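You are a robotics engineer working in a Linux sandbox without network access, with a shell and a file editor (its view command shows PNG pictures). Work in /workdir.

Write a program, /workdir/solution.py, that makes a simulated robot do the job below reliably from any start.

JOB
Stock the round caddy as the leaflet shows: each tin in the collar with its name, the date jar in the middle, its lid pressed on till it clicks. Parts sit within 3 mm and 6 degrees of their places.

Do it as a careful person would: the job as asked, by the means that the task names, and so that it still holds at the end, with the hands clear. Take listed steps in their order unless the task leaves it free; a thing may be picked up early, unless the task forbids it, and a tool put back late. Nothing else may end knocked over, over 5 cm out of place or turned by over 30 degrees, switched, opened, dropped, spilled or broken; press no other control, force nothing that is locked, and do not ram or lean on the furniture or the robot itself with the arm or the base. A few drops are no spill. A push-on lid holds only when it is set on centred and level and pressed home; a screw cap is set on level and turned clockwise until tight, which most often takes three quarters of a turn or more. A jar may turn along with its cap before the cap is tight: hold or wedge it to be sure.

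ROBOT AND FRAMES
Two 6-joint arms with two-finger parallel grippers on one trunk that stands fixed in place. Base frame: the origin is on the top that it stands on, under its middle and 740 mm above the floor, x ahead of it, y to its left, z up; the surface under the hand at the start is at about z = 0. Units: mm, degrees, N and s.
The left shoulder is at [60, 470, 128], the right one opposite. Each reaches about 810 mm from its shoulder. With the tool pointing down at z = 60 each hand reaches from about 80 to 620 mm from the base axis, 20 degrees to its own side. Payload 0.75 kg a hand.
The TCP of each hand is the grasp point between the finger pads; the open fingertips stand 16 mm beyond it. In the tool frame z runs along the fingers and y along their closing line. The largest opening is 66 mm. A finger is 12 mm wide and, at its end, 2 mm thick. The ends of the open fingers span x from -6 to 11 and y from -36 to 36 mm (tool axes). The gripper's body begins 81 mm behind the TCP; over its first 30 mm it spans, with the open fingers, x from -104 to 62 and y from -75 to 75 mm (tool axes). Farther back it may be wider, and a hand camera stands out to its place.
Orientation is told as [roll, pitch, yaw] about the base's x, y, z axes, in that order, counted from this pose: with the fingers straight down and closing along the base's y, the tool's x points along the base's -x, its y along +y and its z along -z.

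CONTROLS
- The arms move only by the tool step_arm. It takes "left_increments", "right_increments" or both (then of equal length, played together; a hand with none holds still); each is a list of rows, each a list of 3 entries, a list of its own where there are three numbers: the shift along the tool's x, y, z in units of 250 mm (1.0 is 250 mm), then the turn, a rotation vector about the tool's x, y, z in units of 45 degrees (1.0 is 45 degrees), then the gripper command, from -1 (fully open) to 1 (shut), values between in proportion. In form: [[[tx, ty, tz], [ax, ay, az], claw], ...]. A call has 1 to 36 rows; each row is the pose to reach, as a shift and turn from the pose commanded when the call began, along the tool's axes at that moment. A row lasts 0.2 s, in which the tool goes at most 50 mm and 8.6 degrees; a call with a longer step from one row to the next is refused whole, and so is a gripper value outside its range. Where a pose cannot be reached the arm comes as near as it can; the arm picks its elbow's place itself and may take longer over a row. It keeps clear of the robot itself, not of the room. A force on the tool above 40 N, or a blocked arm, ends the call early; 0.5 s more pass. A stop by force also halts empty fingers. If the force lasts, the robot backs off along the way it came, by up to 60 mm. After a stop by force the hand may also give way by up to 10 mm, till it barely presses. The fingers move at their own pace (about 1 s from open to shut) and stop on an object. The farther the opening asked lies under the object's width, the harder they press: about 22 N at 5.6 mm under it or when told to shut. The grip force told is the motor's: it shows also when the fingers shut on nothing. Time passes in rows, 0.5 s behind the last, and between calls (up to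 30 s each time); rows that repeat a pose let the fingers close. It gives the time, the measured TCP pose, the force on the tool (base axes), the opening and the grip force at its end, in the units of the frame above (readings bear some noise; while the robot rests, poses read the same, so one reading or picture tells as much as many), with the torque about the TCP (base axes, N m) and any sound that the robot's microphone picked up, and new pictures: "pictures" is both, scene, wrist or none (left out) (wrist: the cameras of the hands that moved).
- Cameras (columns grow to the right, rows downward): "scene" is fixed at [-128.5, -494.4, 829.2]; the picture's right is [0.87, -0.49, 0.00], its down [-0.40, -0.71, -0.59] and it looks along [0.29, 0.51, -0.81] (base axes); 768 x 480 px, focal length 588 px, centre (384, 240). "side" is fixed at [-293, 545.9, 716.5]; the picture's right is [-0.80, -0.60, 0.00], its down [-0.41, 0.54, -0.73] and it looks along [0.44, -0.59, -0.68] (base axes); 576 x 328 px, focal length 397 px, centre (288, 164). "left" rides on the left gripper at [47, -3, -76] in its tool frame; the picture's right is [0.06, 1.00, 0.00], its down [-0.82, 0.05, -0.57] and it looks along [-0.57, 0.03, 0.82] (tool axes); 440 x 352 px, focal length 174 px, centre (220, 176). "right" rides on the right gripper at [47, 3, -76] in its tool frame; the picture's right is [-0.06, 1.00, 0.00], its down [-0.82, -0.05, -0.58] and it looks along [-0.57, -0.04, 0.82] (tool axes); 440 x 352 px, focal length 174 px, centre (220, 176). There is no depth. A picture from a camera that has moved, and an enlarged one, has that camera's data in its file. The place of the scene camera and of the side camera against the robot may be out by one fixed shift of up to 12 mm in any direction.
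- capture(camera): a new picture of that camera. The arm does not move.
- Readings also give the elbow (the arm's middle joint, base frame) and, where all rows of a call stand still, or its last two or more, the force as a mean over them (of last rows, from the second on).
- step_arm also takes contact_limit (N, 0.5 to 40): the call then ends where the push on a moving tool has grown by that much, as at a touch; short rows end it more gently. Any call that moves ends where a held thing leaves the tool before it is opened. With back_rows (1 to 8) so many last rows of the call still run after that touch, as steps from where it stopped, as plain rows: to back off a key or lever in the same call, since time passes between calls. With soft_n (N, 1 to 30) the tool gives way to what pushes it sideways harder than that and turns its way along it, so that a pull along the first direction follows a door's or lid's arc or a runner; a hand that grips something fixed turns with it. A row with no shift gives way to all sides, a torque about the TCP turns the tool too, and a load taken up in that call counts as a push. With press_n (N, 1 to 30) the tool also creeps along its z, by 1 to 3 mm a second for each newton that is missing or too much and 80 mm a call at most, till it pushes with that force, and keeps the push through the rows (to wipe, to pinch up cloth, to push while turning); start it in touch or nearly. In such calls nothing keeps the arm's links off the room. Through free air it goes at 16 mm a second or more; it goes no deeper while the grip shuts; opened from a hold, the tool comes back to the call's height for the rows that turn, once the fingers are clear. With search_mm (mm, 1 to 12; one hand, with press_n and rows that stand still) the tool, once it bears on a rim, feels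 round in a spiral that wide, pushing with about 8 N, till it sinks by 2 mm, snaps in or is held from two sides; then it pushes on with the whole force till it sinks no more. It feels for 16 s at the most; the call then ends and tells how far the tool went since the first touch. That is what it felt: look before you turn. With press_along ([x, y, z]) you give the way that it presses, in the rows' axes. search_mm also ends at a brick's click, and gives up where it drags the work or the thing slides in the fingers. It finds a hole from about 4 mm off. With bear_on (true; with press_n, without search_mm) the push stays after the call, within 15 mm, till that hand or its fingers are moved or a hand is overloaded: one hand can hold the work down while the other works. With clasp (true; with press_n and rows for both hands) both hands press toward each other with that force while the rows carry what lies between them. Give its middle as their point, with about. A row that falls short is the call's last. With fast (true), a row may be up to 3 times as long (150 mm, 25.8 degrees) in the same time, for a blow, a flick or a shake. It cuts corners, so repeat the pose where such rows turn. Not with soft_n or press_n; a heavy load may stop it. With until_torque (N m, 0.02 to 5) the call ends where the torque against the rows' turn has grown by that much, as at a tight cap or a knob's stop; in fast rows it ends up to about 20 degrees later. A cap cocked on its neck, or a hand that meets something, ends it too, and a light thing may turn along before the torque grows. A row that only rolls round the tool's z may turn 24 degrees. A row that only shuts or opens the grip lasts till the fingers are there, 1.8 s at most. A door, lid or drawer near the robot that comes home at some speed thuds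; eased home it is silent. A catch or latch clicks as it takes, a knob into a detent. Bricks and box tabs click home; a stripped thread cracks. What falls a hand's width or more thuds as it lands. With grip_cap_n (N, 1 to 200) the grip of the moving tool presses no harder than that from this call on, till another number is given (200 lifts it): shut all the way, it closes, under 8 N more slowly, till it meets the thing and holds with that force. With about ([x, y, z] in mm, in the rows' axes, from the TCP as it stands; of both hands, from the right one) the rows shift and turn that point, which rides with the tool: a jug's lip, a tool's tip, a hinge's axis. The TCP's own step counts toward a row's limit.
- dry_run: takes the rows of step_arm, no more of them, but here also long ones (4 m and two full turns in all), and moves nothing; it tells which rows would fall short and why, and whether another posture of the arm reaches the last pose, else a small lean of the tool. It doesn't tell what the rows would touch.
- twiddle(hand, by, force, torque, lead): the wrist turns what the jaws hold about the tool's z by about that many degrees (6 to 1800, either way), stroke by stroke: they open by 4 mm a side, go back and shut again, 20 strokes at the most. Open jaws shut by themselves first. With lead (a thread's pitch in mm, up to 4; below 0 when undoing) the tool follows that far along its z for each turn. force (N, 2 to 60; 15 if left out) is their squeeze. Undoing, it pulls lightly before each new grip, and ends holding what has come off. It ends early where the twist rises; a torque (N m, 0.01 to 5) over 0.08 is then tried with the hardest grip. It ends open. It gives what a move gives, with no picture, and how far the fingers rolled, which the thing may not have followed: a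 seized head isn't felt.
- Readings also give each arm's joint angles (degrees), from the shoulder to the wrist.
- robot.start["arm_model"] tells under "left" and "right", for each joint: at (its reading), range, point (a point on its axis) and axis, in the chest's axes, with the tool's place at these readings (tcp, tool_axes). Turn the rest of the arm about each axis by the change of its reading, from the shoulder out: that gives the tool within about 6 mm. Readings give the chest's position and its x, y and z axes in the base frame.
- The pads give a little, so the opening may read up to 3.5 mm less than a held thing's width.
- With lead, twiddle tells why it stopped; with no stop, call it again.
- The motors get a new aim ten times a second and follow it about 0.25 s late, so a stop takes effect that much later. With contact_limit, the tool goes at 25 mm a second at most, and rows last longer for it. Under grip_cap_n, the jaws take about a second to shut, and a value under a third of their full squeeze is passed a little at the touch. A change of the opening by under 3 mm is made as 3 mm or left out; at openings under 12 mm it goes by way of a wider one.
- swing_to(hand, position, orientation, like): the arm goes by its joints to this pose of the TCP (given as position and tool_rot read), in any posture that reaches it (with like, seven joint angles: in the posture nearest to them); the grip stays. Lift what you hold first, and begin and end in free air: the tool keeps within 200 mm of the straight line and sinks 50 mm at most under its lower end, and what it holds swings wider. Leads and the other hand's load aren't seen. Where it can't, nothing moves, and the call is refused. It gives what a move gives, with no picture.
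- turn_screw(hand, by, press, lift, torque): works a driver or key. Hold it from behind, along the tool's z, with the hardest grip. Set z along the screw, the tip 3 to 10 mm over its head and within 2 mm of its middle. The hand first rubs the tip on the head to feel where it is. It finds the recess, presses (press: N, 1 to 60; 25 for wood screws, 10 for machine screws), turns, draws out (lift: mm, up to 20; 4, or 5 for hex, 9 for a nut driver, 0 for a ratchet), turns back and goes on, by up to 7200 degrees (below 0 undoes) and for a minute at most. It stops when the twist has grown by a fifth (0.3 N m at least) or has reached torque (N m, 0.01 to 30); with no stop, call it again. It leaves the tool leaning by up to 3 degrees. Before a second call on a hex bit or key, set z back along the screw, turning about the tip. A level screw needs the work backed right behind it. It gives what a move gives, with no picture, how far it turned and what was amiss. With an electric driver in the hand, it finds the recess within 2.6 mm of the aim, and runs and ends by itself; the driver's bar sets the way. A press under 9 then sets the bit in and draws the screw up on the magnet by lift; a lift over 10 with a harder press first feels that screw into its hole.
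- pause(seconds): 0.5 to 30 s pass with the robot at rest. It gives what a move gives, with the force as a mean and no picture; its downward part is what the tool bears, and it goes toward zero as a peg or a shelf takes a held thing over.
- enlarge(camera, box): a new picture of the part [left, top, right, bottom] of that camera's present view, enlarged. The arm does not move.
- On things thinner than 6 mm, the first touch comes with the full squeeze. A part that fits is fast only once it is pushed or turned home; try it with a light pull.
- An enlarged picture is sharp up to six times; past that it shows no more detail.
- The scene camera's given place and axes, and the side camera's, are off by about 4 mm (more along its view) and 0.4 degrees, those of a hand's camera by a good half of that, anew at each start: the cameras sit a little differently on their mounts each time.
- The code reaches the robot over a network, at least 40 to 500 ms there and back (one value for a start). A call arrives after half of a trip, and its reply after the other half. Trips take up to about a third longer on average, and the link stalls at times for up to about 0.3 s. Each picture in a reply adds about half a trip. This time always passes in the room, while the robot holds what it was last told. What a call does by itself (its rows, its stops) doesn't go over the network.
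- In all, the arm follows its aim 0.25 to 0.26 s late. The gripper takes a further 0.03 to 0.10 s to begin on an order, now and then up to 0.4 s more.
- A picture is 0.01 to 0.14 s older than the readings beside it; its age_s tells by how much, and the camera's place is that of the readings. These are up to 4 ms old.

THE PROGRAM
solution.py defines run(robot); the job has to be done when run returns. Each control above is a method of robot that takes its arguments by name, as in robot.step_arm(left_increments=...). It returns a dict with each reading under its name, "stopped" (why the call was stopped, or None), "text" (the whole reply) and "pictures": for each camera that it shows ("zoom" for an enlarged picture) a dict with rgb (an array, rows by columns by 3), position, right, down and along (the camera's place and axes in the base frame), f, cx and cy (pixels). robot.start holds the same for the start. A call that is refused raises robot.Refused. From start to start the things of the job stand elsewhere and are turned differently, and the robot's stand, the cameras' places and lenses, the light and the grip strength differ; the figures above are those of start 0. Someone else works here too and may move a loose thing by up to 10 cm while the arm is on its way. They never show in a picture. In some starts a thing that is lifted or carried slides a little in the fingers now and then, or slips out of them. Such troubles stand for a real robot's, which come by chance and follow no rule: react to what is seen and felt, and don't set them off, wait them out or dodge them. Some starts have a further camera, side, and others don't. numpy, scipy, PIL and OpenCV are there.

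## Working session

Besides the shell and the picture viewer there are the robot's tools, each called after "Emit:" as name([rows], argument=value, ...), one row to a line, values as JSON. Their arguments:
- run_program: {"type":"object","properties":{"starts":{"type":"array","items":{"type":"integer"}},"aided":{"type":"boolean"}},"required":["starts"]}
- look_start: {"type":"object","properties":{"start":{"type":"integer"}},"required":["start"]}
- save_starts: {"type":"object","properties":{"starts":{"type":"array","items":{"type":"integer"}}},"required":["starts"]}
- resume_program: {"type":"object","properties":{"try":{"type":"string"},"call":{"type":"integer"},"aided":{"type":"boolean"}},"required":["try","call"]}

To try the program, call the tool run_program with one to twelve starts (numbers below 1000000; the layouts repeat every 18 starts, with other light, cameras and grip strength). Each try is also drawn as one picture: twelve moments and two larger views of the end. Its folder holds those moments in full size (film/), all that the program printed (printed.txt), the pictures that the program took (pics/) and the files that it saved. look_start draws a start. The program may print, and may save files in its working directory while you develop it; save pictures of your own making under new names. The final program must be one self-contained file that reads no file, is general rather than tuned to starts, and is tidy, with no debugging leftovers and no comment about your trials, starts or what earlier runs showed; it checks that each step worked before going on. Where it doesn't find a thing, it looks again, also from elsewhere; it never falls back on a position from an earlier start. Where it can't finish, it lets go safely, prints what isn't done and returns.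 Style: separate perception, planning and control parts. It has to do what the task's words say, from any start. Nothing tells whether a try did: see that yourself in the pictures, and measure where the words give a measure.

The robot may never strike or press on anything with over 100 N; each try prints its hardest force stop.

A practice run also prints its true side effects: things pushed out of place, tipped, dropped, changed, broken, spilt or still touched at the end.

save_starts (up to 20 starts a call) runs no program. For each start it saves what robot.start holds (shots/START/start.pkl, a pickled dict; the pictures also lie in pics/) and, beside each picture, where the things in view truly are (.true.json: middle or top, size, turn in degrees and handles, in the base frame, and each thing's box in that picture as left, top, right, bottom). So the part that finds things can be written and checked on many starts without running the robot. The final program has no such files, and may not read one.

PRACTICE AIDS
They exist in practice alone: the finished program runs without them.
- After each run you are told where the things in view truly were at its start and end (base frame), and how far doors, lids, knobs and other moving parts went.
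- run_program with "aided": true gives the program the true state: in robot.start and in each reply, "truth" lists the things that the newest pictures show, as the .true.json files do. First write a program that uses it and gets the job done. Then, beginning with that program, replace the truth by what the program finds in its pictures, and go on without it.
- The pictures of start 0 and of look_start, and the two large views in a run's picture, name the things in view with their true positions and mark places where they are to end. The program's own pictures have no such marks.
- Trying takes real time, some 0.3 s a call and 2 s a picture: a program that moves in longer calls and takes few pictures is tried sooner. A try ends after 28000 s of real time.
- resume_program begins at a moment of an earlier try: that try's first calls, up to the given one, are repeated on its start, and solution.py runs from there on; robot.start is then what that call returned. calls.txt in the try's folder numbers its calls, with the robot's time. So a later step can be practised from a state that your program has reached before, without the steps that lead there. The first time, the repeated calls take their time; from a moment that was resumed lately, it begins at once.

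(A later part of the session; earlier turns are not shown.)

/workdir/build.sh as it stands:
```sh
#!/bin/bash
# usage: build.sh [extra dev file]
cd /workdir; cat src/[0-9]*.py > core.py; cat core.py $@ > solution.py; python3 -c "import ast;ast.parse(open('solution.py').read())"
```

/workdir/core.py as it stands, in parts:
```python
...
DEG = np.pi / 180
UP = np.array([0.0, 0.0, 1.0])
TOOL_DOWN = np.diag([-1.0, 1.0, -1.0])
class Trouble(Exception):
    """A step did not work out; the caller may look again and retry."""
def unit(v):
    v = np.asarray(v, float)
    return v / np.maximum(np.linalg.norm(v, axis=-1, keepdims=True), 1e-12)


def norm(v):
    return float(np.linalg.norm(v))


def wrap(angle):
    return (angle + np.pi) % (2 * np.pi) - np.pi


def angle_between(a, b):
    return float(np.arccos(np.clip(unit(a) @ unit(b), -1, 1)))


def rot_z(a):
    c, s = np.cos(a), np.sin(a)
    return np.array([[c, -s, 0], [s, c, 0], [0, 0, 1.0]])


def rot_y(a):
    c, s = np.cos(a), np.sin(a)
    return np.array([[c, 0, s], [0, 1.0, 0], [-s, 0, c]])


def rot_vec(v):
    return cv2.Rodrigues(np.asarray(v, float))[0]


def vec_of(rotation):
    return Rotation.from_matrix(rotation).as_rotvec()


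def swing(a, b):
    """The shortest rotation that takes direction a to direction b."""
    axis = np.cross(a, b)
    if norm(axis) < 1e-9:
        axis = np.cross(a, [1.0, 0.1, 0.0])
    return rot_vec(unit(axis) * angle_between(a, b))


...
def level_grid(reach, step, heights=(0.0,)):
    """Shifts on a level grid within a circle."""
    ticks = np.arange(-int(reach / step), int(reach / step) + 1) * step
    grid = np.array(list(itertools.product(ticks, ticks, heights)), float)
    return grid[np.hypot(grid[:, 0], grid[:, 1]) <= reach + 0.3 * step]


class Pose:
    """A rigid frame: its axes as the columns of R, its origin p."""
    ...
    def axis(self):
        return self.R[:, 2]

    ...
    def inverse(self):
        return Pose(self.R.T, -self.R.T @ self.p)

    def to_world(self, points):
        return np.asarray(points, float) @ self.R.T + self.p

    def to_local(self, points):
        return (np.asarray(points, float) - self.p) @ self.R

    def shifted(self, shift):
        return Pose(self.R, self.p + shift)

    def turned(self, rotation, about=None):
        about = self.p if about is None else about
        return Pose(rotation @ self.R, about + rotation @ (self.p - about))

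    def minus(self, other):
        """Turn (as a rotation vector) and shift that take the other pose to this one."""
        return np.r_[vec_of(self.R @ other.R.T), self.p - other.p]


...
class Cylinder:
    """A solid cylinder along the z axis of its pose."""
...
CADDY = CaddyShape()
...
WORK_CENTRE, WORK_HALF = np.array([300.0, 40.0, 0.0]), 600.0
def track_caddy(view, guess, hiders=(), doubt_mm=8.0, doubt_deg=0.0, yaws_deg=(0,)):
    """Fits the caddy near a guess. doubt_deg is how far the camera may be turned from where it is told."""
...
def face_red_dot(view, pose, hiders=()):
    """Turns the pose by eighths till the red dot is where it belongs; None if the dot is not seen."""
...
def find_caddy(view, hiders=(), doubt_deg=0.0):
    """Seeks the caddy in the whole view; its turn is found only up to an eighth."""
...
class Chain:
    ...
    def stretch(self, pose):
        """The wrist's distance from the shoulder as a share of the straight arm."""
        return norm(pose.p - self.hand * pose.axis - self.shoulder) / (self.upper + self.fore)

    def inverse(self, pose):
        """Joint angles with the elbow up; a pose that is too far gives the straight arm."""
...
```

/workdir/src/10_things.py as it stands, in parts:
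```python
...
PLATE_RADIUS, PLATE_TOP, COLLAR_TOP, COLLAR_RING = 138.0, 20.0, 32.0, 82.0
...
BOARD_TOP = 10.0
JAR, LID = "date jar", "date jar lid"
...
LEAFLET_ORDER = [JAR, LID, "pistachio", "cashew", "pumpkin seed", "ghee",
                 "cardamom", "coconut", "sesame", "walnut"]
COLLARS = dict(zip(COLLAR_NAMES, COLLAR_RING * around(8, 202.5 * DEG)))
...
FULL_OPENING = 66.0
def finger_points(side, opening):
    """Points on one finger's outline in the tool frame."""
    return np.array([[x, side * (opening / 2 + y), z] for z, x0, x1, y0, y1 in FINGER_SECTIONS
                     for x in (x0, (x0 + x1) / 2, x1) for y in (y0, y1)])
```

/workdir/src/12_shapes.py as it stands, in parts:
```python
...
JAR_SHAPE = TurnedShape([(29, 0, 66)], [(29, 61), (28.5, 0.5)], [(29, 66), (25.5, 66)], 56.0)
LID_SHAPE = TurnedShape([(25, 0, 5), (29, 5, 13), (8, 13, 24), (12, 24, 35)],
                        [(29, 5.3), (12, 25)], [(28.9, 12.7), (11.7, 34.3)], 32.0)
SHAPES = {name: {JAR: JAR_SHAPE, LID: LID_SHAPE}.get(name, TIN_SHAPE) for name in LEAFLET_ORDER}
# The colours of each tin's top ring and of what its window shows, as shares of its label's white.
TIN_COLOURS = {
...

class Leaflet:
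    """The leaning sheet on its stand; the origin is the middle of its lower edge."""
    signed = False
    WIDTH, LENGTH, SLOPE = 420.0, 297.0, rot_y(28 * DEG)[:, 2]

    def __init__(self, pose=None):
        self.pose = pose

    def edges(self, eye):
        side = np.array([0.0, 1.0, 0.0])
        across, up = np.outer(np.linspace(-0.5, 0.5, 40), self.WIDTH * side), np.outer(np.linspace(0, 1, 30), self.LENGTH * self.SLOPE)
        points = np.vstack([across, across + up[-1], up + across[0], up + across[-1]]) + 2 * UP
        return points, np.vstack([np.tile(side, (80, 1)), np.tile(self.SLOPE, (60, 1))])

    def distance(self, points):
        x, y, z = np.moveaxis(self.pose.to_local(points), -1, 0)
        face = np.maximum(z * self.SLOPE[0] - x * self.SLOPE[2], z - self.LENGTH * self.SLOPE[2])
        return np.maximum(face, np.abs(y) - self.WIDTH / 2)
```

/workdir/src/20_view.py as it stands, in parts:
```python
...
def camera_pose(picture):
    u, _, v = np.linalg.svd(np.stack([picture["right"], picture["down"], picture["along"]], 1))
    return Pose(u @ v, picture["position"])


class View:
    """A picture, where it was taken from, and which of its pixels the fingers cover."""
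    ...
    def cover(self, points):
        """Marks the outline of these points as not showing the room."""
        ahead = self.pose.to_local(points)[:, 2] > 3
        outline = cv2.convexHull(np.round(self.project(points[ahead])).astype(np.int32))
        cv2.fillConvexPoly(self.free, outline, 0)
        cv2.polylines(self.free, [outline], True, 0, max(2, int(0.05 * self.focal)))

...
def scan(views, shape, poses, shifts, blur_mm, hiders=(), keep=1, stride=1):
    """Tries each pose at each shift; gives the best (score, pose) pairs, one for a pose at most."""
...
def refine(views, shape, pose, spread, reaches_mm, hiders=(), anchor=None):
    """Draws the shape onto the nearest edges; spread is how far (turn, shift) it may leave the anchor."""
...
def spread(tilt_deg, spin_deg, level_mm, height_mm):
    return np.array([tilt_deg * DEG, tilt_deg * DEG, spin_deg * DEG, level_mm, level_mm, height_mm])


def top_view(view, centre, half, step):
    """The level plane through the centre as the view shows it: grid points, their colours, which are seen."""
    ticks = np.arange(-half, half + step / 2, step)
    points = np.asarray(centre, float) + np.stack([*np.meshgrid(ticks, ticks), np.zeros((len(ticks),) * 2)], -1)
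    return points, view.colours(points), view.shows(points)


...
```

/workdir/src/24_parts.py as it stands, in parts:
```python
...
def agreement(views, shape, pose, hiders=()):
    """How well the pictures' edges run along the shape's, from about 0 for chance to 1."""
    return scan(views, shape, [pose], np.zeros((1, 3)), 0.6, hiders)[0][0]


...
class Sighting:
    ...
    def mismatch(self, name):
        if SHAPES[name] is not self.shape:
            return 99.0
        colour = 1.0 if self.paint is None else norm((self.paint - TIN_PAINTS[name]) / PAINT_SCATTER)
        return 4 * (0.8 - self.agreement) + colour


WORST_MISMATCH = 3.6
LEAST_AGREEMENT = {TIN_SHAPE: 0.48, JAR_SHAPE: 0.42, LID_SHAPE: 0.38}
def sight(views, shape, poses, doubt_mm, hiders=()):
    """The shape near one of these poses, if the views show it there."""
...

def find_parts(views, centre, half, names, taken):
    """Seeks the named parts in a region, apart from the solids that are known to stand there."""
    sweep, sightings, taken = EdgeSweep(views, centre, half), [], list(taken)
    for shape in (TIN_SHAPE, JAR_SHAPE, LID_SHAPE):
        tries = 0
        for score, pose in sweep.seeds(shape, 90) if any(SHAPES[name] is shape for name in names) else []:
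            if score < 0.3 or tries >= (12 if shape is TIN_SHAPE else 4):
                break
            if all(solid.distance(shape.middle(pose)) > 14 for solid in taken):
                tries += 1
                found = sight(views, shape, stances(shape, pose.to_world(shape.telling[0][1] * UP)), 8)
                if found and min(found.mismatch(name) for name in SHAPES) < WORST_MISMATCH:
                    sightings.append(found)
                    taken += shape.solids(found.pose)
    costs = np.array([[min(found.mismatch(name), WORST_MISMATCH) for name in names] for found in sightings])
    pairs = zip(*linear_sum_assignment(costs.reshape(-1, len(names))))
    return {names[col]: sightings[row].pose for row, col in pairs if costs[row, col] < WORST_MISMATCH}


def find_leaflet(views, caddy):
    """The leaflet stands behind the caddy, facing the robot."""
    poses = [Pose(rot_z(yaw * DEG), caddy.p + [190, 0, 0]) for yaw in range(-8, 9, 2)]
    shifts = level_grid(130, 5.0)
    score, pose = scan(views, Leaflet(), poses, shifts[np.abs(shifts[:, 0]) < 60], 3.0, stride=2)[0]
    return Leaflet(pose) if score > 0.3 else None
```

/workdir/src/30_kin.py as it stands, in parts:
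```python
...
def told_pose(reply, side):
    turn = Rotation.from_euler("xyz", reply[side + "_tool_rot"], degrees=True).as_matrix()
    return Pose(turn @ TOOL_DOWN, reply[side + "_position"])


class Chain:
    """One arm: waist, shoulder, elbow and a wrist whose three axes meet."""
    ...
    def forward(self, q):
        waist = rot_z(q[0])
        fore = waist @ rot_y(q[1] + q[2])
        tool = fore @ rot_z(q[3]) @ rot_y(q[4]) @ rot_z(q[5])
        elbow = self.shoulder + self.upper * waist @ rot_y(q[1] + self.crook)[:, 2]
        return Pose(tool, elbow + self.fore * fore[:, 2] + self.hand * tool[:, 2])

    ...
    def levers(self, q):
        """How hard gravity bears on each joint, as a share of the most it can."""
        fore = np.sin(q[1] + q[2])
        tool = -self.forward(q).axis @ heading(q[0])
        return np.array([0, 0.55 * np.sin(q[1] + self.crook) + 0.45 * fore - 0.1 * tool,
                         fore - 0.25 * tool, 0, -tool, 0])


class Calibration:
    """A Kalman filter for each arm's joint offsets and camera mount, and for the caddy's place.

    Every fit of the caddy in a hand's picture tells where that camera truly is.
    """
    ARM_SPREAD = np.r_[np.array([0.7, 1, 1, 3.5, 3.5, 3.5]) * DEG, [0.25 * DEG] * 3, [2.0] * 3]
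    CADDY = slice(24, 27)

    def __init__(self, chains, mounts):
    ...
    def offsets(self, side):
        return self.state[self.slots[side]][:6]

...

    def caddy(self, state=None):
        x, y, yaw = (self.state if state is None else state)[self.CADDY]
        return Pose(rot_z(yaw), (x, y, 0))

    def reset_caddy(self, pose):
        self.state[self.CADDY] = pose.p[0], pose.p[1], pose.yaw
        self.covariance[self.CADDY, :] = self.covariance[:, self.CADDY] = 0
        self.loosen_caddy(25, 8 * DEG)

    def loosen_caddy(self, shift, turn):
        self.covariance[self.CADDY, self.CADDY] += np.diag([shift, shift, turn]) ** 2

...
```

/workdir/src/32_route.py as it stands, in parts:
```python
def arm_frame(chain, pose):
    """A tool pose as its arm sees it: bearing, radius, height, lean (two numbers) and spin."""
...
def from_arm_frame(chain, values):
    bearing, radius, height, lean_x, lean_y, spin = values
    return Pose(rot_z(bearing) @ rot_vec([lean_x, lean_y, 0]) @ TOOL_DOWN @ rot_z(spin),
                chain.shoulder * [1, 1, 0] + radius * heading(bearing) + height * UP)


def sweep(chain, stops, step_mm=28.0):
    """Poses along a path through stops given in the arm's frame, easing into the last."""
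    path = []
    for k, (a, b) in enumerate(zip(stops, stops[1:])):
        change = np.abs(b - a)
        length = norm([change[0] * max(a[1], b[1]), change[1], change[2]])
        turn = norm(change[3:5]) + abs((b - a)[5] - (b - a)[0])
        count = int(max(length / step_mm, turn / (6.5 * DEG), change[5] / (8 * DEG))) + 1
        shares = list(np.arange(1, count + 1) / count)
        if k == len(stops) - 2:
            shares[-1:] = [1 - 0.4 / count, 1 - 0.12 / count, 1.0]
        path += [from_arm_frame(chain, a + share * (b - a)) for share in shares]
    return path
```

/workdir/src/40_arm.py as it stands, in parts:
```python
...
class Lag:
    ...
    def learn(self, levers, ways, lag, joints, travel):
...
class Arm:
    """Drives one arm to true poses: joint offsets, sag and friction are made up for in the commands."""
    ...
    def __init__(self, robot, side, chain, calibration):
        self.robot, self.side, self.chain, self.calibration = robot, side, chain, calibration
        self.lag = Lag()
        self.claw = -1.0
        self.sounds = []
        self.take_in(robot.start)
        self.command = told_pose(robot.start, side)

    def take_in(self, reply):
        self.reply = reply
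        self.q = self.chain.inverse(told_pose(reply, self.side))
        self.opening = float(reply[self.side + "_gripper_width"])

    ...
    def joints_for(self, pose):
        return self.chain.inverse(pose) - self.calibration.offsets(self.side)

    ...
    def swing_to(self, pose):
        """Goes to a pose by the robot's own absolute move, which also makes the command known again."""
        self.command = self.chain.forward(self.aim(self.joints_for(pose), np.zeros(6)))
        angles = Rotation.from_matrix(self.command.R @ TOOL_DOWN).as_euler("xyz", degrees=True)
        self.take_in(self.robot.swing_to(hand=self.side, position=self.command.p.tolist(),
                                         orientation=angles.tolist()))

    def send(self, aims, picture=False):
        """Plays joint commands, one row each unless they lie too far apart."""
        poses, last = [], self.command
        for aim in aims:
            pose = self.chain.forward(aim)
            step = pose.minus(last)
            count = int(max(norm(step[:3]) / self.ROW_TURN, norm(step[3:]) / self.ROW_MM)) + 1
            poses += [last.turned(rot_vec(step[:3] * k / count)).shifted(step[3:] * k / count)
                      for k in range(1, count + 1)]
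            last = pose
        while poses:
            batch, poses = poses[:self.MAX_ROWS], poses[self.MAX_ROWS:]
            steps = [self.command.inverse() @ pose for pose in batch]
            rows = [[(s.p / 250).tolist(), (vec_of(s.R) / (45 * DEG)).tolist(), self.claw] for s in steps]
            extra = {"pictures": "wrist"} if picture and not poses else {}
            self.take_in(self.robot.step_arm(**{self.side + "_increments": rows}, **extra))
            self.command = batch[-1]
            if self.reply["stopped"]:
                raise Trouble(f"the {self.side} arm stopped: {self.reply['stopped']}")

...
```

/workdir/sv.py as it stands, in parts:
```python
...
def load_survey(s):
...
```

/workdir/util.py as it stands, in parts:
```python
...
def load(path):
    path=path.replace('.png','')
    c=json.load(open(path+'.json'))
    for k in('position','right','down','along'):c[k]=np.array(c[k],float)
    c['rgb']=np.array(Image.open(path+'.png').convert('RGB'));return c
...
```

```bash
cd /workdir && python3 - <<'EOF'
s=open('src/12_shapes.py').read()
a=s.index("# The colours of each tin's top");b=s.index('class Leaflet')
s=s[:a]+'''# Each tin's paint: logarithms of red to green and of green to blue, and of its brightness.
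TIN_PAINTS = {"pistachio": (0.43, -0.40, 4.6), "cashew": (-0.19, -0.33, 4.55), "pumpkin seed": (-0.33, 0.45, 4.45),
              "ghee": (0.24, 0.97, 4.65), "cardamom": (0.08, 0.08, 4.05), "coconut": (0.06, 0.08, 5.1),
              "sesame": (0.89, 0.14, 4.25), "walnut": (0.37, 0.35, 4.3)}
PAINT_SCATTER = np.array([0.09, 0.14, 0.28])


'''+s[b:]
open('src/12_shapes.py','w').write(s)

s=open('src/10_things.py').read()
s+='''

def box_points(*sides):
    """Points on a box's outside; each side is given as (from, to, number of points)."""
    return np.array(list(itertools.product(*(np.linspace(*side) for side in sides))))


# The hand behind the fingers: its camera, the fingers' rail, the bracket opposite the camera, the wrist.
HAND_BODY = np.vstack([box_points((33, 62, 3), (-17, 17, 3), (-92, -63, 2)),
                       box_points((-35, 30, 4), (-75, 75, 9), (-70, -70, 1)),
                       box_points((-110, -50, 4), (-28, 28, 4), (-140, -88, 2)),
                       box_points((-45, 45, 2), (-45, 45, 2), (-200, -110, 3))])


def hand_points(opening):
    return np.vstack([finger_points(-1, opening), finger_points(1, opening), HAND_BODY])
'''
open('src/10_things.py','w').write(s)

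s=open('src/24_parts.py').read()
s+='''

def find_in_hand(view, shape, hold):
    """How the shape sits in the fingers now; the view and the hold are given in the tool's frame."""
    poses = [hold.turned(rot_y(angle * DEG), about=np.zeros(3)) for angle in range(-30, 31, 6)]
    shifts = level_grid(14, 1.4)[:, [0, 2, 1]]
    loose = np.array([1.5 * DEG, 8 * DEG, 1.5 * DEG, 5, 2, 5])
    fits = [refine([view], shape, pose, loose, (2.5, 2, 1.5, 1.2, 1, 0.8)).pose
            for _, pose in scan([view], shape, poses, shifts, 1.2, keep=4)]
    agreed, pose = max(((agreement([view], shape, pose), pose) for pose in fits), key=lambda fit: fit[0])
    return Sighting(shape, pose, agreed)
'''
open('src/24_parts.py','w').write(s)
EOF
cat > src/34_plan.py <<'EOF'

# ======================================================================================
# Planning: clearance, grasps and routes
# ======================================================================================

FARTHEST = 0.99       # of the straight arm
LOOK_BACK, NEAR_BACK = 75.0, 34.0
IMPOSSIBLE = 1000.0


class Room:
    """What is known to stand where."""

    def __init__(self, chains, calibration):
        self.calibration = calibration
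        self.leaflet = None
        self.parts = {}      # name: pose
        self.seated = set()  # names of the parts that are in their places
        self.fixed = [Cylinder(Pose(), 48.0, 0, 110), Cylinder(Pose(p=(-25, 0, 0)), 45.0, 0, 400)]
        for chain in chains.values():
            foot = Pose(p=chain.shoulder * [1, 1, 0])
            self.fixed += [Cylinder(foot, 100.0, 0, 22), Cylinder(foot, 68.0, 0, 150)]

    @property
    def caddy(self):
        return self.calibration.caddy()

    def seat(self, name, caddy=None):
        """Where the part belongs."""
        height = PLATE_TOP + (JAR_SHAPE.height - LID_SHAPE.drums[0].high if name == LID else 0)
        return Pose(p=(caddy or self.caddy).to_world(COLLARS[JAR if name == LID else name] + height * UP))

    def part_solids(self, names):
        return [solid for name in names
                for solid in SHAPES[name].solids(self.seat(name) if name in self.seated else self.parts[name])]

    def solids(self, but=None):
        """All that stands in the way, except for one part."""
        return (self.fixed + [self.leaflet] * bool(self.leaflet)
                + [Cylinder(self.caddy, PLATE_RADIUS, 0, PLATE_TOP), Cylinder(self.caddy, COLLAR_RING + 29, 0, COLLAR_TOP)]
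                + self.part_solids((self.seated | set(self.parts)) - {but}))


def clearances(solids, poses, body, floor=0.0):
    """For each pose, how far the body's points stay from the solids and the floor."""
    points = np.array([pose.to_world(body) for pose in poses], np.float32)
    gaps = points[..., 2].min(1) - floor
    origins = np.array([pose.p for pose in poses])
    for solid in solids:
        near = solid.distance(origins) < 190
        if near.any():
            gaps[near] = np.minimum(gaps[near], solid.distance(points[near]).min(1))
    return gaps


def within_reach(chain, pose):
    """The pose, leaned outward if the arm cannot get there otherwise."""
    across = unit(np.cross(pose.p - chain.shoulder, UP))
    for lean in range(46):
        leaned = pose.turned(rot_vec(across * lean * DEG))
        if chain.stretch(leaned) <= FARTHEST:
            break
    return leaned


def posture_cost(chain, pose, beyond):
    """How awkward a pose is for an arm that also has to reach the pose beyond it."""
    q = chain.inverse(pose)
    if (max(chain.stretch(pose), chain.stretch(beyond)) > FARTHEST or q[4] < 22 * DEG or abs(q[3]) > 75 * DEG
            or min((q - chain.low).min(), (chain.high - q).min()) < 9 * DEG):
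        return IMPOSSIBLE
    return 25 * max(chain.stretch(pose) - 0.92, 0) + 0.3 * q[5] ** 2 + 0.5 * q[3] ** 2


def gap_cost(gaps):
    return np.where(gaps > -1, np.maximum(9 - gaps, 0) ** 2 / 8, IMPOSSIBLE)


def grasp_on(shape, tilt):
    """The tool's pose in the part's frame, tilted about the fingers' closing line."""
    return Pose(rot_y(tilt) @ TOOL_DOWN, shape.grip_height * UP)


def spun(part, spin):
    """The round part's pose with a given turn about its axis."""
    return Pose(swing(UP, part.axis) @ rot_z(spin), part.p)


def backed(pose, distance):
    return pose.shifted(-distance * pose.axis)


def open_for(shape):
    return min(shape.grip_width + 20, FULL_OPENING)


def loosened(shape):
    return shape.grip_width + 6


def best_spin(chain, solids, part, grasp, opening, way_out):
    """The cheapest (cost, spin) for the hand at this grasp of the part, and along its way out."""
    spins = np.arange(0, 360, 7.5) * DEG
    poses = [spun(part, spin) @ grasp for spin in spins]
    costs = np.array([posture_cost(chain, pose, way_out(pose, 1)) for pose in poses])
    able = np.nonzero(costs < IMPOSSIBLE)[0]
    if len(able):
        path = [way_out(poses[k], share) for k in able for share in (0, 0.33, 0.67, 1)]
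        costs[able] += gap_cost(clearances(solids, path, hand_points(opening)).reshape(-1, 4).min(1))
    return costs.min(), spins[costs.argmin()]


def best_pick(chain, solids, shape, part, grasp):
    return best_spin(chain, solids, part, grasp, open_for(shape), lambda pose, share: backed(pose, 40 * share))


def best_put(chain, solids, shape, target, grasp):
    return best_spin(chain, solids, target, grasp, loosened(shape), lambda pose, share: pose.shifted(42 * share * UP))


@dataclass
class Move:
    """One arm takes a part to a target, which is its seat or a spot to leave it for another grasp."""
    cost: float
    side: str
    grasp: Pose
    spin: float
    target: Pose
    final: bool = False


def best_move(chains, solids, shape, part, target):
    moves = [Move(IMPOSSIBLE, "", Pose(), 0, target)]
    for side, chain in chains.items():
        if max(norm((pose.p - chain.shoulder)[:2]) for pose in (part, target)) > 720:
            continue
        for tilt in (0, 10, -10, 20, -20, 30, -30, 40, -40, 50, -50):
            grasp, cost = grasp_on(shape, tilt * DEG), abs(tilt / 16) ** 2
            if cost < min(move.cost for move in moves):
                pick_cost, spin = best_pick(chain, solids, shape, part, grasp)
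                if pick_cost < IMPOSSIBLE:
                    cost += pick_cost + best_put(chain, solids, shape, target, grasp)[0]
                    moves.append(Move(cost, side, grasp, spin, target))
    return min(moves, key=lambda move: move.cost)


def plan_move(chains, room, name, bare_spots):
    """Straight to the seat if that goes well, else by way of a bare spot on the table."""
    shape, part, solids = SHAPES[name], room.parts[name], room.solids(but=name)
    best = best_move(chains, solids, shape, part, room.seat(name))
    best.final, detour = True, 5.0
    if best.cost > detour + 1:
        for spot in relay_spots(chains, solids, part, room.seat(name), bare_spots):
            move = best_move(chains, solids, shape, part, spot)
            if move.cost + detour < best.cost:
                move.cost += detour + best_move(chains, solids, shape, spot, room.seat(name)).cost
                best = min(best, move, key=lambda option: option.cost)
    return best if best.cost < IMPOSSIBLE else None


def relay_spots(chains, solids, part, seat, spots):
    """Roomy spots that both the arm nearest to the part and the arm nearest to the seat reach well."""
    if not len(spots):
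        return []
    room = np.min([solid.distance(spots + 15 * UP) for solid in solids], 0)
    costs = 6 * np.maximum(85 - room, 0) + np.where(room < 42, IMPOSSIBLE * 10, 0)
    for end in (part, seat):
        shoulder = min((chain.shoulder for chain in chains.values()), key=lambda at: norm(at - end.p))
        costs += 3 * np.maximum(np.linalg.norm((spots - shoulder)[:, :2], axis=1) - 500, 0)
        costs += 0.3 * np.linalg.norm(spots - end.p, axis=1)
    chosen = []
    while len(chosen) < 3 and costs.min() < IMPOSSIBLE * 10:
        chosen.append(Pose(p=spots[costs.argmin()]))
        costs[np.linalg.norm(spots - chosen[-1].p, axis=1) < 70] = np.inf
    return chosen


def plan_route(chain, solids, start, goal, body, margin=15.0, step_mm=24.0):
    """Poses from start to goal: straight up, across no higher than need be, and straight down."""
    ends = np.array([arm_frame(chain, start), arm_frame(chain, goal)])
    change = np.abs(ends[1] - ends[0])
    count = int(max(norm([change[0] * ends[:, 1].max(), change[1]]) / step_mm,
                    (norm(change[3:5]) + change[0] + change[5]) / (7 * DEG))) + 1
    line = np.linspace(*ends, count + 1)
    rises = np.arange(0, 200, 6.0)
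    for values in line:
        poses = [within_reach(chain, from_arm_frame(chain, values).shifted(rise * UP)) for rise in rises]
        clear = clearances(solids, poses, body, BOARD_TOP) >= margin
        values[2] += rises[clear.argmax()] if clear.any() else 40
    padded = np.pad(line[:, 2], 1, "edge")
    heights = np.max([padded[:-2], padded[1:-1], padded[2:]], 0)
    line[:, 2] = np.minimum(np.maximum.accumulate(heights), np.maximum.accumulate(heights[::-1])[::-1])
    stops = [ends[0], line[0], *line, line[-1], ends[1]]
    path = []
    for a, b in zip(stops, stops[1:]):
        path += list(np.linspace(a, b, int(abs(b[2] - a[2]) / (0.7 * step_mm)) + 2)[1:])
    path[-1:] = [path[-1] + share * (path[-2] - path[-1]) for share in (0.4, 0.12, 0)]
    return [within_reach(chain, from_arm_frame(chain, values)) for values in path]
EOF
python3 - <<'EOF'
s=open('/workdir/src/32_route.py').read()
s=s[:s.index('\n\ndef sweep')]
open('/workdir/src/32_route.py','w').write(s)
s=open('/workdir/src/24_parts.py').read()
s+='''

def bare_table(views, solids):
    """Spots where the views show nothing but the grey table top, with no board near."""
    step, grey, other = 5.0, 0.0, 0.0
    for view in views:
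        points, rgb, seen = top_view(view, WORK_CENTRE, WORK_HALF, step)
        seen &= unit(view.pose.p - points)[..., 2] > 0.6
        r, g, b = cv2.split(rgb * view.gain + 10)
        plain = (r < 1.25 * b) & (g > 45)
        grey, other = grey + (seen & plain), other + (seen & ~plain)
    disc = cv2.getStructuringElement(cv2.MORPH_ELLIPSE, (17, 17))
    bare = cv2.erode((grey > other).astype(np.uint8), disc)[::2, ::2] > 0
    spots = points[::2, ::2][bare]
    return spots[(spots[:, 0] > 30) & (np.min([solid.distance(spots) for solid in solids], 0) > 30)]
'''
open('/workdir/src/24_parts.py','w').write(s)
EOF
./build.sh; cat > t_plan.py <<'EOF'
from t_fit import *
for s,P in pickle.load(open('parts.pkl','rb')):
    if sys.argv[1:] and str(s) not in sys.argv[1:]:continue
    d,cal,views=load_survey(s);t0=time.time();chains=cal.chains
    room=Room(chains,cal);room.parts={n:Pose(*p) for n,p in P.items()};room.leaflet=find_leaflet(views,cal.caddy())
    spots=bare_table(views,room.fixed+[room.leaflet])
    o=[]
    for n in LEAFLET_ORDER:
        for k in range(3):
            m=plan_move(chains,room,n,spots)
            if m is None:o.append(n+' NONE');break
            o.append('%s:%s%.1f t%d%s'%(n[-4:],m.side[0].upper(),m.cost,round(angle_between(m.grasp.axis,-UP)/DEG),'' if m.final else '>(%d,%d)'%tuple(m.target.p[:2])))
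            room.parts[n]=m.target
            if m.final:break
        room.seated.add(n);room.parts.pop(n)
    print(s%18,'yaw %d'%(cal.caddy().yaw/DEG),' '.join(o),len(spots),round(time.time()-t0,1))
print(chains['left'].low/DEG,chains['left'].high/DEG,chains['left'].crook/DEG)
EOF
python3 t_plan.py
```

```text
3 yaw -96  jar:R0.4 t10  lid:R0.4 t10 chio:L0.7 t0 shew:L1.9 t10 seed:R0.1 t0 ghee:L2.5 t10 amom:R0.7 t0 onut:L0.1 t0 same:L2.1 t10 lnut:L5.8 t30 2760 2.0
0 yaw 0  jar:R0.0 t0  lid:R0.0 t0 chio:L0.6 t0 shew:L0.6 t0 seed:R1.0 t0 ghee:L0.4 t0 amom:R0.2 t0 onut:L1.1 t0 same:L0.4 t0 lnut:R1.5 t0 2245 2.0
1 yaw 0  jar:R1.1 t10  lid:R1.5 t10 chio:L0.1 t0 shew:L0.6 t0 seed:R5.2 t0>(130,-20) seed:L0.2 t0 ghee:L1.1 t10 amom:R0.3 t0 onut:L1.5 t0 same:L0.3 t0 lnut:R2.3 t10 3044 2.3
2 yaw 0  jar:R2.0 t20  lid:R2.4 t20 chio:L0.1 t0 shew:L0.6 t0 seed:L1.5 t10 ghee:L0.1 t0 amom:R0.9 t10 onut:L0.7 t0 same:L0.3 t0 lnut:L1.6 t0 2856 1.9
4 yaw 0  jar:R1.3 t10  lid:R1.6 t20 chio:L0.1 t0 shew:L0.6 t0 seed:R5.2 t0>(130,50) seed:L0.2 t0 ghee:L1.1 t10 amom:R0.4 t0 onut:L1.5 t0 same:L0.3 t0 lnut:R2.3 t10 3014 2.4
5 yaw -176  jar:R1.2 t10  lid:R1.6 t20 chio:L1.7 t10 shew:L1.6 t0 seed:R0.5 t0 ghee:L0.1 t0 amom:R5.4 t0>(130,50) amom:L0.2 t0 onut:L0.7 t0 same:L0.2 t0 lnut:R2.8 t20 3250 2.2
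6 yaw 0  jar:R0.1 t0  lid:R0.2 t0 chio:L0.1 t0 shew:L0.7 t0 seed:R3.5 t20 ghee:L1.5 t10 amom:R0.1 t0 onut:L3.0 t10 same:L1.2 t0 lnut:R1.4 t0 2841 1.8
10 yaw 0  jar:R0.9 t10  lid:R1.4 t10 chio:L0.1 t0 shew:L0.6 t0 seed:R5.7 t0>(140,-20) seed:L0.7 t0 ghee:L2.0 t10 amom:R0.1 t0 onut:L2.6 t10 same:L0.3 t0 lnut:R1.8 t10 3076 2.4
12 yaw -1  jar:R5.2 t0>(180,10)  jar:L0.0 t0  lid:R5.0 t0>(180,0)  lid:L0.0 t0 chio:L0.1 t0 shew:L0.4 t0 seed:L2.0 t10 ghee:L0.1 t0 amom:R3.2 t20 onut:L0.7 t0 same:L0.3 t0 lnut:L1.8 t10 2805 2.5
14 yaw 5  jar:L4.2 t30  lid:R5.0 t0>(180,0)  lid:L0.0 t0 chio:L0.1 t0 shew:L0.5 t0 seed:R5.2 t0>(180,0) seed:L0.2 t0 ghee:L0.1 t0 amom:R3.4 t20 onut:L0.7 t0 same:L0.3 t0 lnut:L1.8 t10 2753 2.5
15 yaw 1  jar:R0.0 t0  lid:R0.0 t0 chio:L0.1 t0 shew:L0.7 t0 seed:R0.5 t0 ghee:L5.8 t0>(110,-40) ghee:R0.7 t0 amom:R0.2 t0 onut:L5.4 t0>(110,-40) onut:R0.3 t0 same:L2.3 t20 lnut:R1.5 t10 2333 4.4
[-175. -104.    2. -175. -105. -175.] [175.  70. 178. 175. 126. 175.] 11.230582843765909
```

```bash
cd /workdir && python3 - <<'EOF'
s=open('src/40_arm.py').read()
a=s.index('    def send(self')
s=s[:a]+'''    def play(self, commands, **options):
        """Plays commanded poses, one row each."""
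        for first in range(0, len(commands), self.MAX_ROWS):
            batch = commands[first:first + self.MAX_ROWS]
            steps = [self.command.inverse() @ pose for pose in batch]
            rows = [[(s.p / 250).tolist(), (vec_of(s.R) / (45 * DEG)).tolist(), self.claw] for s in steps]
            self.take_in(self.robot.step_arm(**{self.side + "_increments": rows}, **options))
            self.command = batch[-1]
            if self.reply["stopped"]:
                self.command = None
                raise Trouble(f"the {self.side} arm stopped: {self.reply['stopped']}")

    def send(self, aims):
        """Plays joint commands, one row each unless they lie too far apart."""
        commands = [self.command]
        for aim in aims:
            last = commands[-1]
            step = self.chain.forward(aim).minus(last)
            count = int(max(norm(step[:3]) / self.ROW_TURN, norm(step[3:]) / self.ROW_MM)) + 1
            commands += [last.turned(rot_vec(step[:3] * k / count)).shifted(step[3:] * k / count)
                         for k in range(1, count + 1)]
        self.play(commands[1:])

    def follow(self, path, free=True):
        """Moves through true poses, a row each, and comes to rest with no friction bearing on the joints."""
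        joints = [self.q] + [self.joints_for(pose) for pose in path]
        moving = np.abs(np.array(joints) - self.q).max(0) > 0.03 * DEG
        ways, turned_at, aims = np.zeros(6), self.q.copy(), []
        for before, q in zip(joints, joints[1:]):
            ahead = moving * np.where(np.abs(q - before) > 1e-5, np.sign(q - before), ways)
            turned_at = np.where(ahead != ways, before, turned_at)
            ways = ahead
            if not aims:
                aims.append(self.aim(before, 0.9 * ways))
            aims.append(self.aim(q, ways))
        goal, driven = joints[-1], aims[-1]
        self.send(aims + [driven] * 3 + [self.aim(goal, 0 * ways)])
        if free:
            moved = (ways != 0) & (ways * (self.q - turned_at) > 0.08 * DEG)
            self.lag.learn(self.chain.levers(self.q), ways, self.q - driven, moved, np.abs(goal - joints[0]).max())

    def move_straight(self, goal, step_mm=8.0, free=True):
        start = self.pose
        step = goal.minus(start)
        count = int(max(norm(step[3:]) / step_mm, norm(step[:3]) / (min(0.5 * step_mm, 6) * DEG))) + 1
        self.follow([start.turned(rot_vec(step[:3] * k / count)).shifted(step[3:] * k / count)
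                     for k in range(1, count + 1)], free)

    def reach(self, goal, step_mm=8.0, within_mm=1.2):
        """Moves straight through free air, and again till the readings show the goal."""
        for _ in range(4):
            miss = goal.minus(self.pose)
            if norm(miss * [40, 40, 10, 1, 1, 0.5]) < within_mm:
                break
            self.move_straight(goal, step_mm)

    def set_opening(self, opening):
        claw = float(np.clip(1 - 2 * opening / FULL_OPENING, -1, 1))
        if claw != self.claw:
            self.claw = claw
            self.play([self.command] * 3)

    def shoot(self):
        """A picture from the hand's camera, with the readings that go with it."""
        self.play([self.command], pictures="wrist")
        return Shot(self.side, self.q, self.opening, self.reply["pictures"][self.side])
'''
s=s.replace("        self.sounds = []\n","")
s=s.replace("self.command = told_pose(robot.start, side)","self.command = None")
open('src/40_arm.py','w').write(s)
s=open('src/30_kin.py').read()
s=s.replace('''class Calibration:''','''@dataclass
class Shot:
    side: str
    q: np.ndarray
    opening: float
    picture: dict


class Calibration:''')
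s=s.replace('''    def caddy(self, state=None):''','''    def view(self, shot, from_tool=False):
        """The shot at its calibrated place, in the base's or the tool's frame, with the fingers masked."""
        tool = self.chains[shot.side].forward(shot.q + self.offsets(shot.side))
        frame = tool.inverse() if from_tool else Pose()
        view = View(shot.picture, frame @ self.camera(shot.side, shot.q))
        for side in (-1, 1):
            view.cover((frame @ tool).to_world(finger_points(side, shot.opening)))
        return view

    def caddy(self, state=None):''')
open('src/30_kin.py','w').write(s)
EOF
cat > src/50_job.py <<'EOF'

# ======================================================================================
# Control: the job
# ======================================================================================

SIDES = {"left": -1, "right": 1}  # the way each arm's bearing counts toward the middle
PARKED = (-15, 230, 215)
# Inward bearing (degrees), radius and height of the hand for looking the table over.
SURVEY = [(62, 420, 215), (40, 440, 215), (15, 400, 215), (12, 290, 215), (45, 300, 215),
          (76, 290, 215), (78, 175, 215), (38, 175, 215), (-4, 175, 215)]


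class Job:
    def __init__(self, robot):
        self.robot, start = robot, robot.start
        self.chains = {side: Chain(start, side) for side in SIDES}
        mounts = {side: told_pose(start, side).inverse() @ camera_pose(start["pictures"][side]) for side in SIDES}
        self.calibration = Calibration(self.chains, mounts)
        self.arms = {side: Arm(robot, side, self.chains[side], self.calibration) for side in SIDES}
        self.room = Room(self.chains, self.calibration)
        self.bare_spots = np.zeros((0, 3))
        self.busy = None

    # ---- getting about ----

    def station(self, arm, bearing, radius, height, lean_x=0, lean_y=0, spin=0):
        values = [SIDES[arm.side] * bearing * DEG, radius, height, lean_x * DEG, lean_y * DEG, spin * DEG]
        return within_reach(arm.chain, from_arm_frame(arm.chain, values))

    def travel(self, arm, goal, but=None, load=None):
        body = hand_points(arm.opening) if load is None else np.vstack([hand_points(arm.opening), load])
        arm.follow(plan_route(arm.chain, self.room.solids(but), arm.pose, goal, body))

    def use(self, side):
        """The arm of this side, once the other one is out of its way."""
        if self.busy not in (None, side):
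            self.park(self.arms[self.busy])
        self.busy = side
        return self.arms[side]

    def park(self, arm):
        self.travel(arm, self.station(arm, *PARKED))

    # ---- getting to know the table ----

    def fixed_views(self):
        names = [name for name in ("scene", "side") if name in self.robot.start["pictures"]]
        yield from (View(self.robot.start["pictures"][name]) for name in names)
        yield from (View(self.robot.capture(camera=name)["pictures"][name]) for name in names)

    def locate_caddy(self):
        for view in self.fixed_views():
            fit = find_caddy(view)
            if fit:
                return self.calibration.reset_caddy(fit.pose)
        raise Trouble("the caddy is nowhere to be seen")

    def learn_from(self, shot, doubt_mm):
        view, caddy = self.calibration.view(shot), self.room.caddy
        if self.calibration.looks[shot.side]:
            fit = track_caddy(view, caddy, (), doubt_mm, 0, (-3, 0, 3))
        else:
            fit = track_caddy(view, caddy, (), 40, 5, np.arange(-9, 10, 3))
        if fit:
            self.calibration.learn(shot.side, shot.q, view.pose, fit)

    def calibrate(self, arm):
        """Looks at the caddy from several postures, which tells where the hand truly is."""
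        bearing, away = arm_frame(arm.chain, Pose(TOOL_DOWN, self.room.caddy.p))[:2]
        bearing, way, shots = SIDES[arm.side] * bearing / DEG, SIDES[arm.side], []
        for values in ((bearing, min(away - 70, 500), 190), (bearing - 6 * way, min(away - 30, 515), 170, 0, 0, -50),
                       (bearing + 6 * way, min(away - 30, 515), 170, 0, 0, 50), (bearing, min(away - 90, 560), 165, 0, -20),
                       (bearing, min(away - 10, 470), 180, 12, 12)):
            self.travel(arm, self.station(arm, *values))
            shots.append(arm.shoot())
            self.learn_from(shots[-1], 16)
        if self.calibration.looks[arm.side] < 3:
            raise Trouble(f"the {arm.side} hand's camera does not make out the caddy")
        return shots

    def survey(self, arm):
        shots = []
        for values in SURVEY:
            self.travel(arm, self.station(arm, *values, lean_y=8))
            shots.append(arm.shoot())
        return shots

    def get_bearings(self):
        for arm in self.arms.values():
            arm.swing_to(arm.pose.shifted(10 * UP))
            self.park(arm)
        self.locate_caddy()
        shots = []
        for side in SIDES:
            arm = self.use(side)
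            shots += self.calibrate(arm)
            shots += self.survey(arm)
        views = [self.calibration.view(shot) for shot in shots]
        turns = [round(wrap(pose.yaw - self.room.caddy.yaw) / (45 * DEG)) % 8
                 for pose in (face_red_dot(view, self.room.caddy) for view in views) if pose]
        if not turns:
            raise Trouble("the caddy's red dot is nowhere to be seen")
        self.calibration.turn_caddy(np.bincount(turns).argmax() * 45 * DEG)
        self.room.leaflet = find_leaflet(views, self.room.caddy)
        self.note_parts(views, WORK_CENTRE, (360, 600))
        self.bare_spots = bare_table(views, self.room.fixed)

    def note_parts(self, views, centre, half):
        """Takes down where the views show loose parts; gives their names."""
        loose = [name for name in LEAFLET_ORDER if name not in self.room.seated]
        taken = [Cylinder(self.room.caddy, PLATE_RADIUS, 0, 130)] + self.room.fixed
        found = find_parts(views, centre, half, loose, taken, self.room.parts)
        self.room.parts.update(found)
        return set(found)

    # ---- picking up ----

    def approach(self, name):
        """Brings the open hand before the part, as often as the part turns out to be elsewhere."""
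        shape = SHAPES[name]
        for _ in range(4):
            move = plan_move(self.chains, self.room, name, self.bare_spots)
            if move is None:
                raise Trouble(f"there is no way to take the {name}")
            arm, expected = self.use(move.side), self.room.parts[name]
            arm.set_opening(open_for(shape))
            self.travel(arm, within_reach(arm.chain, backed(spun(expected, move.spin) @ move.grasp, LOOK_BACK)))
            if name not in self.note_parts([self.calibration.view(arm.shoot())], expected.p, (170, 170)):
                del self.room.parts[name]
                raise Trouble(f"the {name} is not where it was")
            seen = self.room.parts[name]
            if norm(seen.p - expected.p) < 10 and angle_between(seen.axis, expected.axis) < 8 * DEG:
                return arm, move
        raise Trouble(f"the {name} is seen in ever new places")

    def pick_up(self, name):
        shape = SHAPES[name]
        arm, move = self.approach(name)
        for _ in range(3):
            arm.reach(backed(spun(self.room.parts[name], move.spin) @ move.grasp, NEAR_BACK), within_mm=1.6)
            found = sight([self.calibration.view(arm.shoot())], shape, [self.room.parts[name]], 5)
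            if found is None:
                raise Trouble(f"the {name} is not before the fingers")
            self.room.parts[name] = stood_up(shape, found.pose)
            grasp = spun(self.room.parts[name], move.spin) @ move.grasp
            if norm(arm.pose.to_local(grasp.p)[:2] * [0.5, 1]) < 1.5:
                break
        arm.move_straight(grasp, 5, free=False)
        if norm(arm.pose.p - grasp.p) > 7:
            raise Trouble(f"the fingers do not get round the {name}")
        arm.set_opening(0)
        if abs(arm.opening + 1.5 - shape.grip_width) > 4:
            raise Trouble(f"the fingers did not shut on the {name}")
        hold = arm.pose.inverse() @ self.room.parts.pop(name)
        arm.move_straight(within_reach(arm.chain, arm.pose.shifted(18 * UP)), 5)
        return arm, move, hold

    # ---- putting down ----

    def check_hold(self, shot, name, hold):
        found = find_in_hand(self.calibration.view(shot, from_tool=True), SHAPES[name], hold)
        if found.agreement < 0.3 or shot.opening < SHAPES[name].grip_width - 12:
            raise Trouble(f"the {name} is no longer between the fingers")
        return found.pose

    def check_caddy(self, shot, hiders):
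        """The caddy's pose as this shot shows it."""
        view = self.calibration.view(shot)
        hiders = hiders + self.room.part_solids(self.room.seated)
        start = scan([view], CADDY, [self.room.caddy], level_grid(6, 1.0), 1.0, hiders)[0][1]
        fit = refine([view], CADDY, start, spread(0.4, 0.6, 3, 1.5), (2.5, 2, 1.5, 1.2, 1), hiders)
        if fit.support < 0.45 or fit.count < 30:
            raise Trouble("the caddy is not where it was")
        self.calibration.loosen_caddy(0.7, 0.2 * DEG)
        self.calibration.learn(shot.side, shot.q, view.pose, fit)
        return view.pose, fit.pose

    def line_up(self, arm, name, hold, height):
        """Brings the held part upright and centred to this height over its seat; gives hold and seat."""
        shape = SHAPES[name]
        for _ in range(7):
            shot = arm.shoot()
            hold = self.check_hold(shot, name, hold)
            camera, caddy = self.check_caddy(shot, shape.solids(arm.pose @ hold))
            seat = self.room.seat(name, self.calibration.camera(shot.side, shot.q) @ camera.inverse() @ caddy)
            part = arm.pose @ hold
            miss = part.p - seat.p - height * UP
            if norm(miss[:2]) < 0.8 and abs(miss[2]) < 2.5 and angle_between(part.axis, UP) < 1.2 * DEG:
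                break
            arm.reach(tool_for(arm.pose, hold, seat.p + height * UP), 4, 0.6)
        return hold, seat

    def put_down(self, arm, name, move, hold):
        shape, solids = SHAPES[name], self.room.solids()
        hold = self.check_hold(arm.shoot(), name, hold)
        target = self.room.seat(name) if move.final else move.target
        cost, spin = best_put(arm.chain, solids, shape, target, hold.inverse())
        depth = (LID_SHAPE.drums[0].high if name == LID else COLLAR_TOP - PLATE_TOP) if move.final else 0
        hover = spun(target.shifted((depth + 16) * UP), spin) @ hold.inverse()
        self.travel(arm, hover, load=hold.to_world(shape.skin))
        if move.final:
            hold, target = self.line_up(arm, name, hold, depth + 6)
        else:
            hold = self.check_hold(arm.shoot(), name, hold)
            arm.reach(tool_for(arm.pose, hold, target.p + 8 * UP), 4)
        arm.move_straight(tool_for(arm.pose, hold, target.p - 2 * UP), 3, free=False)
        self.report(arm, name, hold, target)
        arm.set_opening(loosened(shape))
        arm.move_straight(within_reach(arm.chain, arm.pose.shifted(42 * UP)), 7)
        self.room.parts[name] = target
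        if move.final:
            self.room.seated.add(name)
            del self.room.parts[name]

    def report(self, arm, name, hold, target):
        print(name, "down", (arm.pose @ hold).p - target.p)

    def stock(self, name):
        while name not in self.room.seated:
            arm, move, hold = self.pick_up(name)
            self.put_down(arm, name, move, hold)
EOF
python3 - <<'EOF'
s=open('/workdir/src/34_plan.py').read()
s=s.replace('''def open_for(shape):''','''def tool_for(tool, hold, place):
    """The tool's pose, turned as little as may be, that has the held part upright at a place."""
    part = tool @ hold
    return tool.turned(swing(part.axis, UP), about=part.p).shifted(place - part.p)


def open_for(shape):''')
open('/workdir/src/34_plan.py','w').write(s)
s=open('/workdir/src/24_parts.py').read()
s=s.replace('''def find_parts(views, centre, half, names, taken):
    """Seeks the named parts in a region, apart from the solids that are known to stand there."""''','''def stood_up(shape, pose):
    """What is seen to lean by only a few degrees stands flat."""
    nearly = angle_between(pose.axis, UP) < 6 * DEG
    return pose.turned(swing(pose.axis, UP), about=pose.to_world(shape.height * UP)) if nearly else pose


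def find_parts(views, centre, half, names, taken, expected):
    """Seeks the named parts in a region, away from the taken solids; a part is likeliest where it is expected."""''')
a=s.index("    costs = np.array([[min(found.mismatch");b=s.index("def find_leaflet")
s=s[:a]+'''    costs = np.full((len(sightings), len(names)), WORST_MISMATCH)
    for (row, found), (col, name) in itertools.product(enumerate(sightings), enumerate(names)):
        away = norm(found.pose.p - expected[name].p) if name in expected else 50
        costs[row, col] = min(found.mismatch(name) - 2.0 * (away < 15) + 1.0 * (away > 130), WORST_MISMATCH)
    return {names[col]: stood_up(sightings[row].shape, sightings[row].pose)
            for row, col in zip(*linear_sum_assignment(costs)) if costs[row, col] < WORST_MISMATCH}


'''+s[b:]
s=s.replace("if found and min(found.mismatch(name) for name in SHAPES) < WORST_MISMATCH:","if found:")
s=s.replace("WORST_MISMATCH = 3.6","WORST_MISMATCH = 4.0")
open('/workdir/src/24_parts.py','w').write(s)
s=open('/workdir/src/30_kin.py').read()
s=s.replace('''    def loosen_caddy(''','''    def turn_caddy(self, angle):
        self.state[self.CADDY] += 0, 0, angle

    def loosen_caddy(''')
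open('/workdir/src/30_kin.py','w').write(s)
EOF
cat > dev_log.py <<'EOF'


# ---------------- dev only ----------------
import pickle,sys,time,traceback
np.set_printoptions(precision=1,suppress=True,linewidth=200)
SHOTS=[];EVENTS=[]
def tilt(p):return angle_between(p.axis,UP)/DEG
def _wrap(obj,name,after):
    f=getattr(obj,name) if not isinstance(obj,dict) else obj[name]
    def g(*a,**k):
        r=f(*a,**k);after(r,*a,**k);return r
    if isinstance(obj,dict):obj[name]=g
    else:setattr(obj,name,g)
def _shot(r,arm):
    SHOTS.append(dict(side=r.side,q=r.q,opening=r.opening,picture=r.picture,cal=arm.calibration.state.copy(),truth=arm.reply.get('truth'),clock=arm.reply['clock']))
    print('      shot',len(SHOTS)-1,arm.side,'t=%.0f'%arm.reply['clock'],arm.pose.p,'open %.1f'%arm.opening)
_wrap(Arm,'shoot',_shot)
def _ev(kind,name,pose):EVENTS.append((kind,len(SHOTS)-1,name,pose.R,pose.p))
def _hand(r,view,shape,hold):
    print('        in hand %.2f'%r.agreement,r.pose.p,np.arcsin(r.pose.axis[:2])/DEG);_ev('hand',shape.height,r.pose)
_wrap(globals(),'find_in_hand',_hand)
def _plan(r,chains,room,name,spots):
    if r:print('  plan',name,r.side,'%.1f'%r.cost,'tilt %.0f'%(np.arcsin(r.grasp.axis[0])/DEG),'final' if r.final else r.target.p,'from',room.parts[name].p,'%.0f'%tilt(room.parts[name]))
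_wrap(globals(),'plan_move',_plan)
def _parts(r,*a):
    print('        parts',' '.join('%s %s %.0f'%(n,p.p,tilt(p)) for n,p in r.items()))
    for n,p in r.items():_ev('part',SHAPES[n].height,p)
_wrap(globals(),'find_parts',_parts)
def _learn(r,cal,side,q,camera,fit):
    e=fit.pose.minus(cal.caddy());print('        caddy %.2f n=%d'%(fit.support,fit.count),e[3:],e[:3]/DEG,'at',cal.caddy().p[:2],'%.1f'%(cal.caddy().yaw/DEG));_ev('caddy',0,camera.inverse()@fit.pose)
_wrap(Calibration,'learn',_learn)
def _take(r,arm,reply):
    for k in ('sound','sounds'):
        if reply.get(k):print('      SOUND',reply[k])
    if reply.get('stopped'):print('      STOP',reply['text'])
_wrap(Arm,'take_in',_take)
def _straight(r,arm,goal,step_mm=8,free=True):
    e=arm.pose.minus(goal);print('          straight',goal.p,'err',e[3:],e[:3]/DEG,'F',arm.reply[arm.side+'_force'])
_wrap(Arm,'move_straight',_straight)
def logged(main):
    def run(robot):
        out=sys.stdout;sys.stdout=open('log.txt','w',buffering=1);t0=time.process_time()
        try: main(robot)
        except Exception: traceback.print_exc(file=sys.stdout);print(traceback.format_exc()[-300:],file=out)
        print('cpu',time.process_time()-t0)
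        pickle.dump(dict(start=robot.start,shots=SHOTS,events=EVENTS),open('shots.pkl','wb'))
    return run
EOF
cat > dev_a.py <<'EOF'
def main(robot):
    job=Job(robot);job.get_bearings()
    for n in LEAFLET_ORDER: job.stock(n)
    job.park(job.arms[job.busy])
run=logged(main)
EOF
./build.sh dev_log.py dev_a.py && python3 -c "import solution"; python3 - <<'EOF'
import pickle
d=pickle.load(open('/workdir/runs/004_start17/log.pkl','rb'))
print(d[14]['o'].keys());print(d[14]['o']['text'][:1500])
EOF
```

```text
dict_keys(['stopped', 'text', 'clock', 'left_position', 'left_tool_rot', 'left_force', 'left_ft_torque', 'left_gripper_width', 'left_grip_force', 'left_joint angles', 'left_elbow', 'right_position', 'right_tool_rot', 'right_force', 'right_ft_torque', 'right_gripper_width', 'right_grip_force', 'right_joint angles', 'right_elbow', "right joints allow a turn about the tool's z of", 'chest position', 'chest axes', 'truth', 'pictures'])
clock: 35.6
left_position: [251.2, 471.0, 246.6]
left_tool_rot: [-0.8, 0.5, -0.1]
left_force: [5.3, -1.7, -0.8]
left_ft_torque: [0.1, -0.25, 0.05]
left_gripper_width: 65.9
left_grip_force: 0.1
left_joint angles: [-1.1, -31.4, 0.0, 115.4, 0.8, 96.5, -1.1]
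left_elbow: [-46.2, 468.1, 415.2]
right_position: [374.6, -223.3, 133.6]
right_tool_rot: [0.4, 0.1, 37.6]
right_force: [-12.2, -10.7, -2.9]
right_ft_torque: [-0.21, 0.35, -0.07]
right_gripper_width: 65.9
right_grip_force: 0.0
right_joint angles: [37.9, 10.1, 0.0, 95.3, 0.4, 74.8, 0.2]
right_elbow: [147.9, -401.9, 413.1]
right joints allow a turn about the tool's z of: [170.0, -170.0]
chest position: [-0.2, 0.0, 128.2]
chest axes: [[1.0, 0.0, 0.0], [0.0, 1.0, 0.0], [0.0, 0.0, 1.0]]
```

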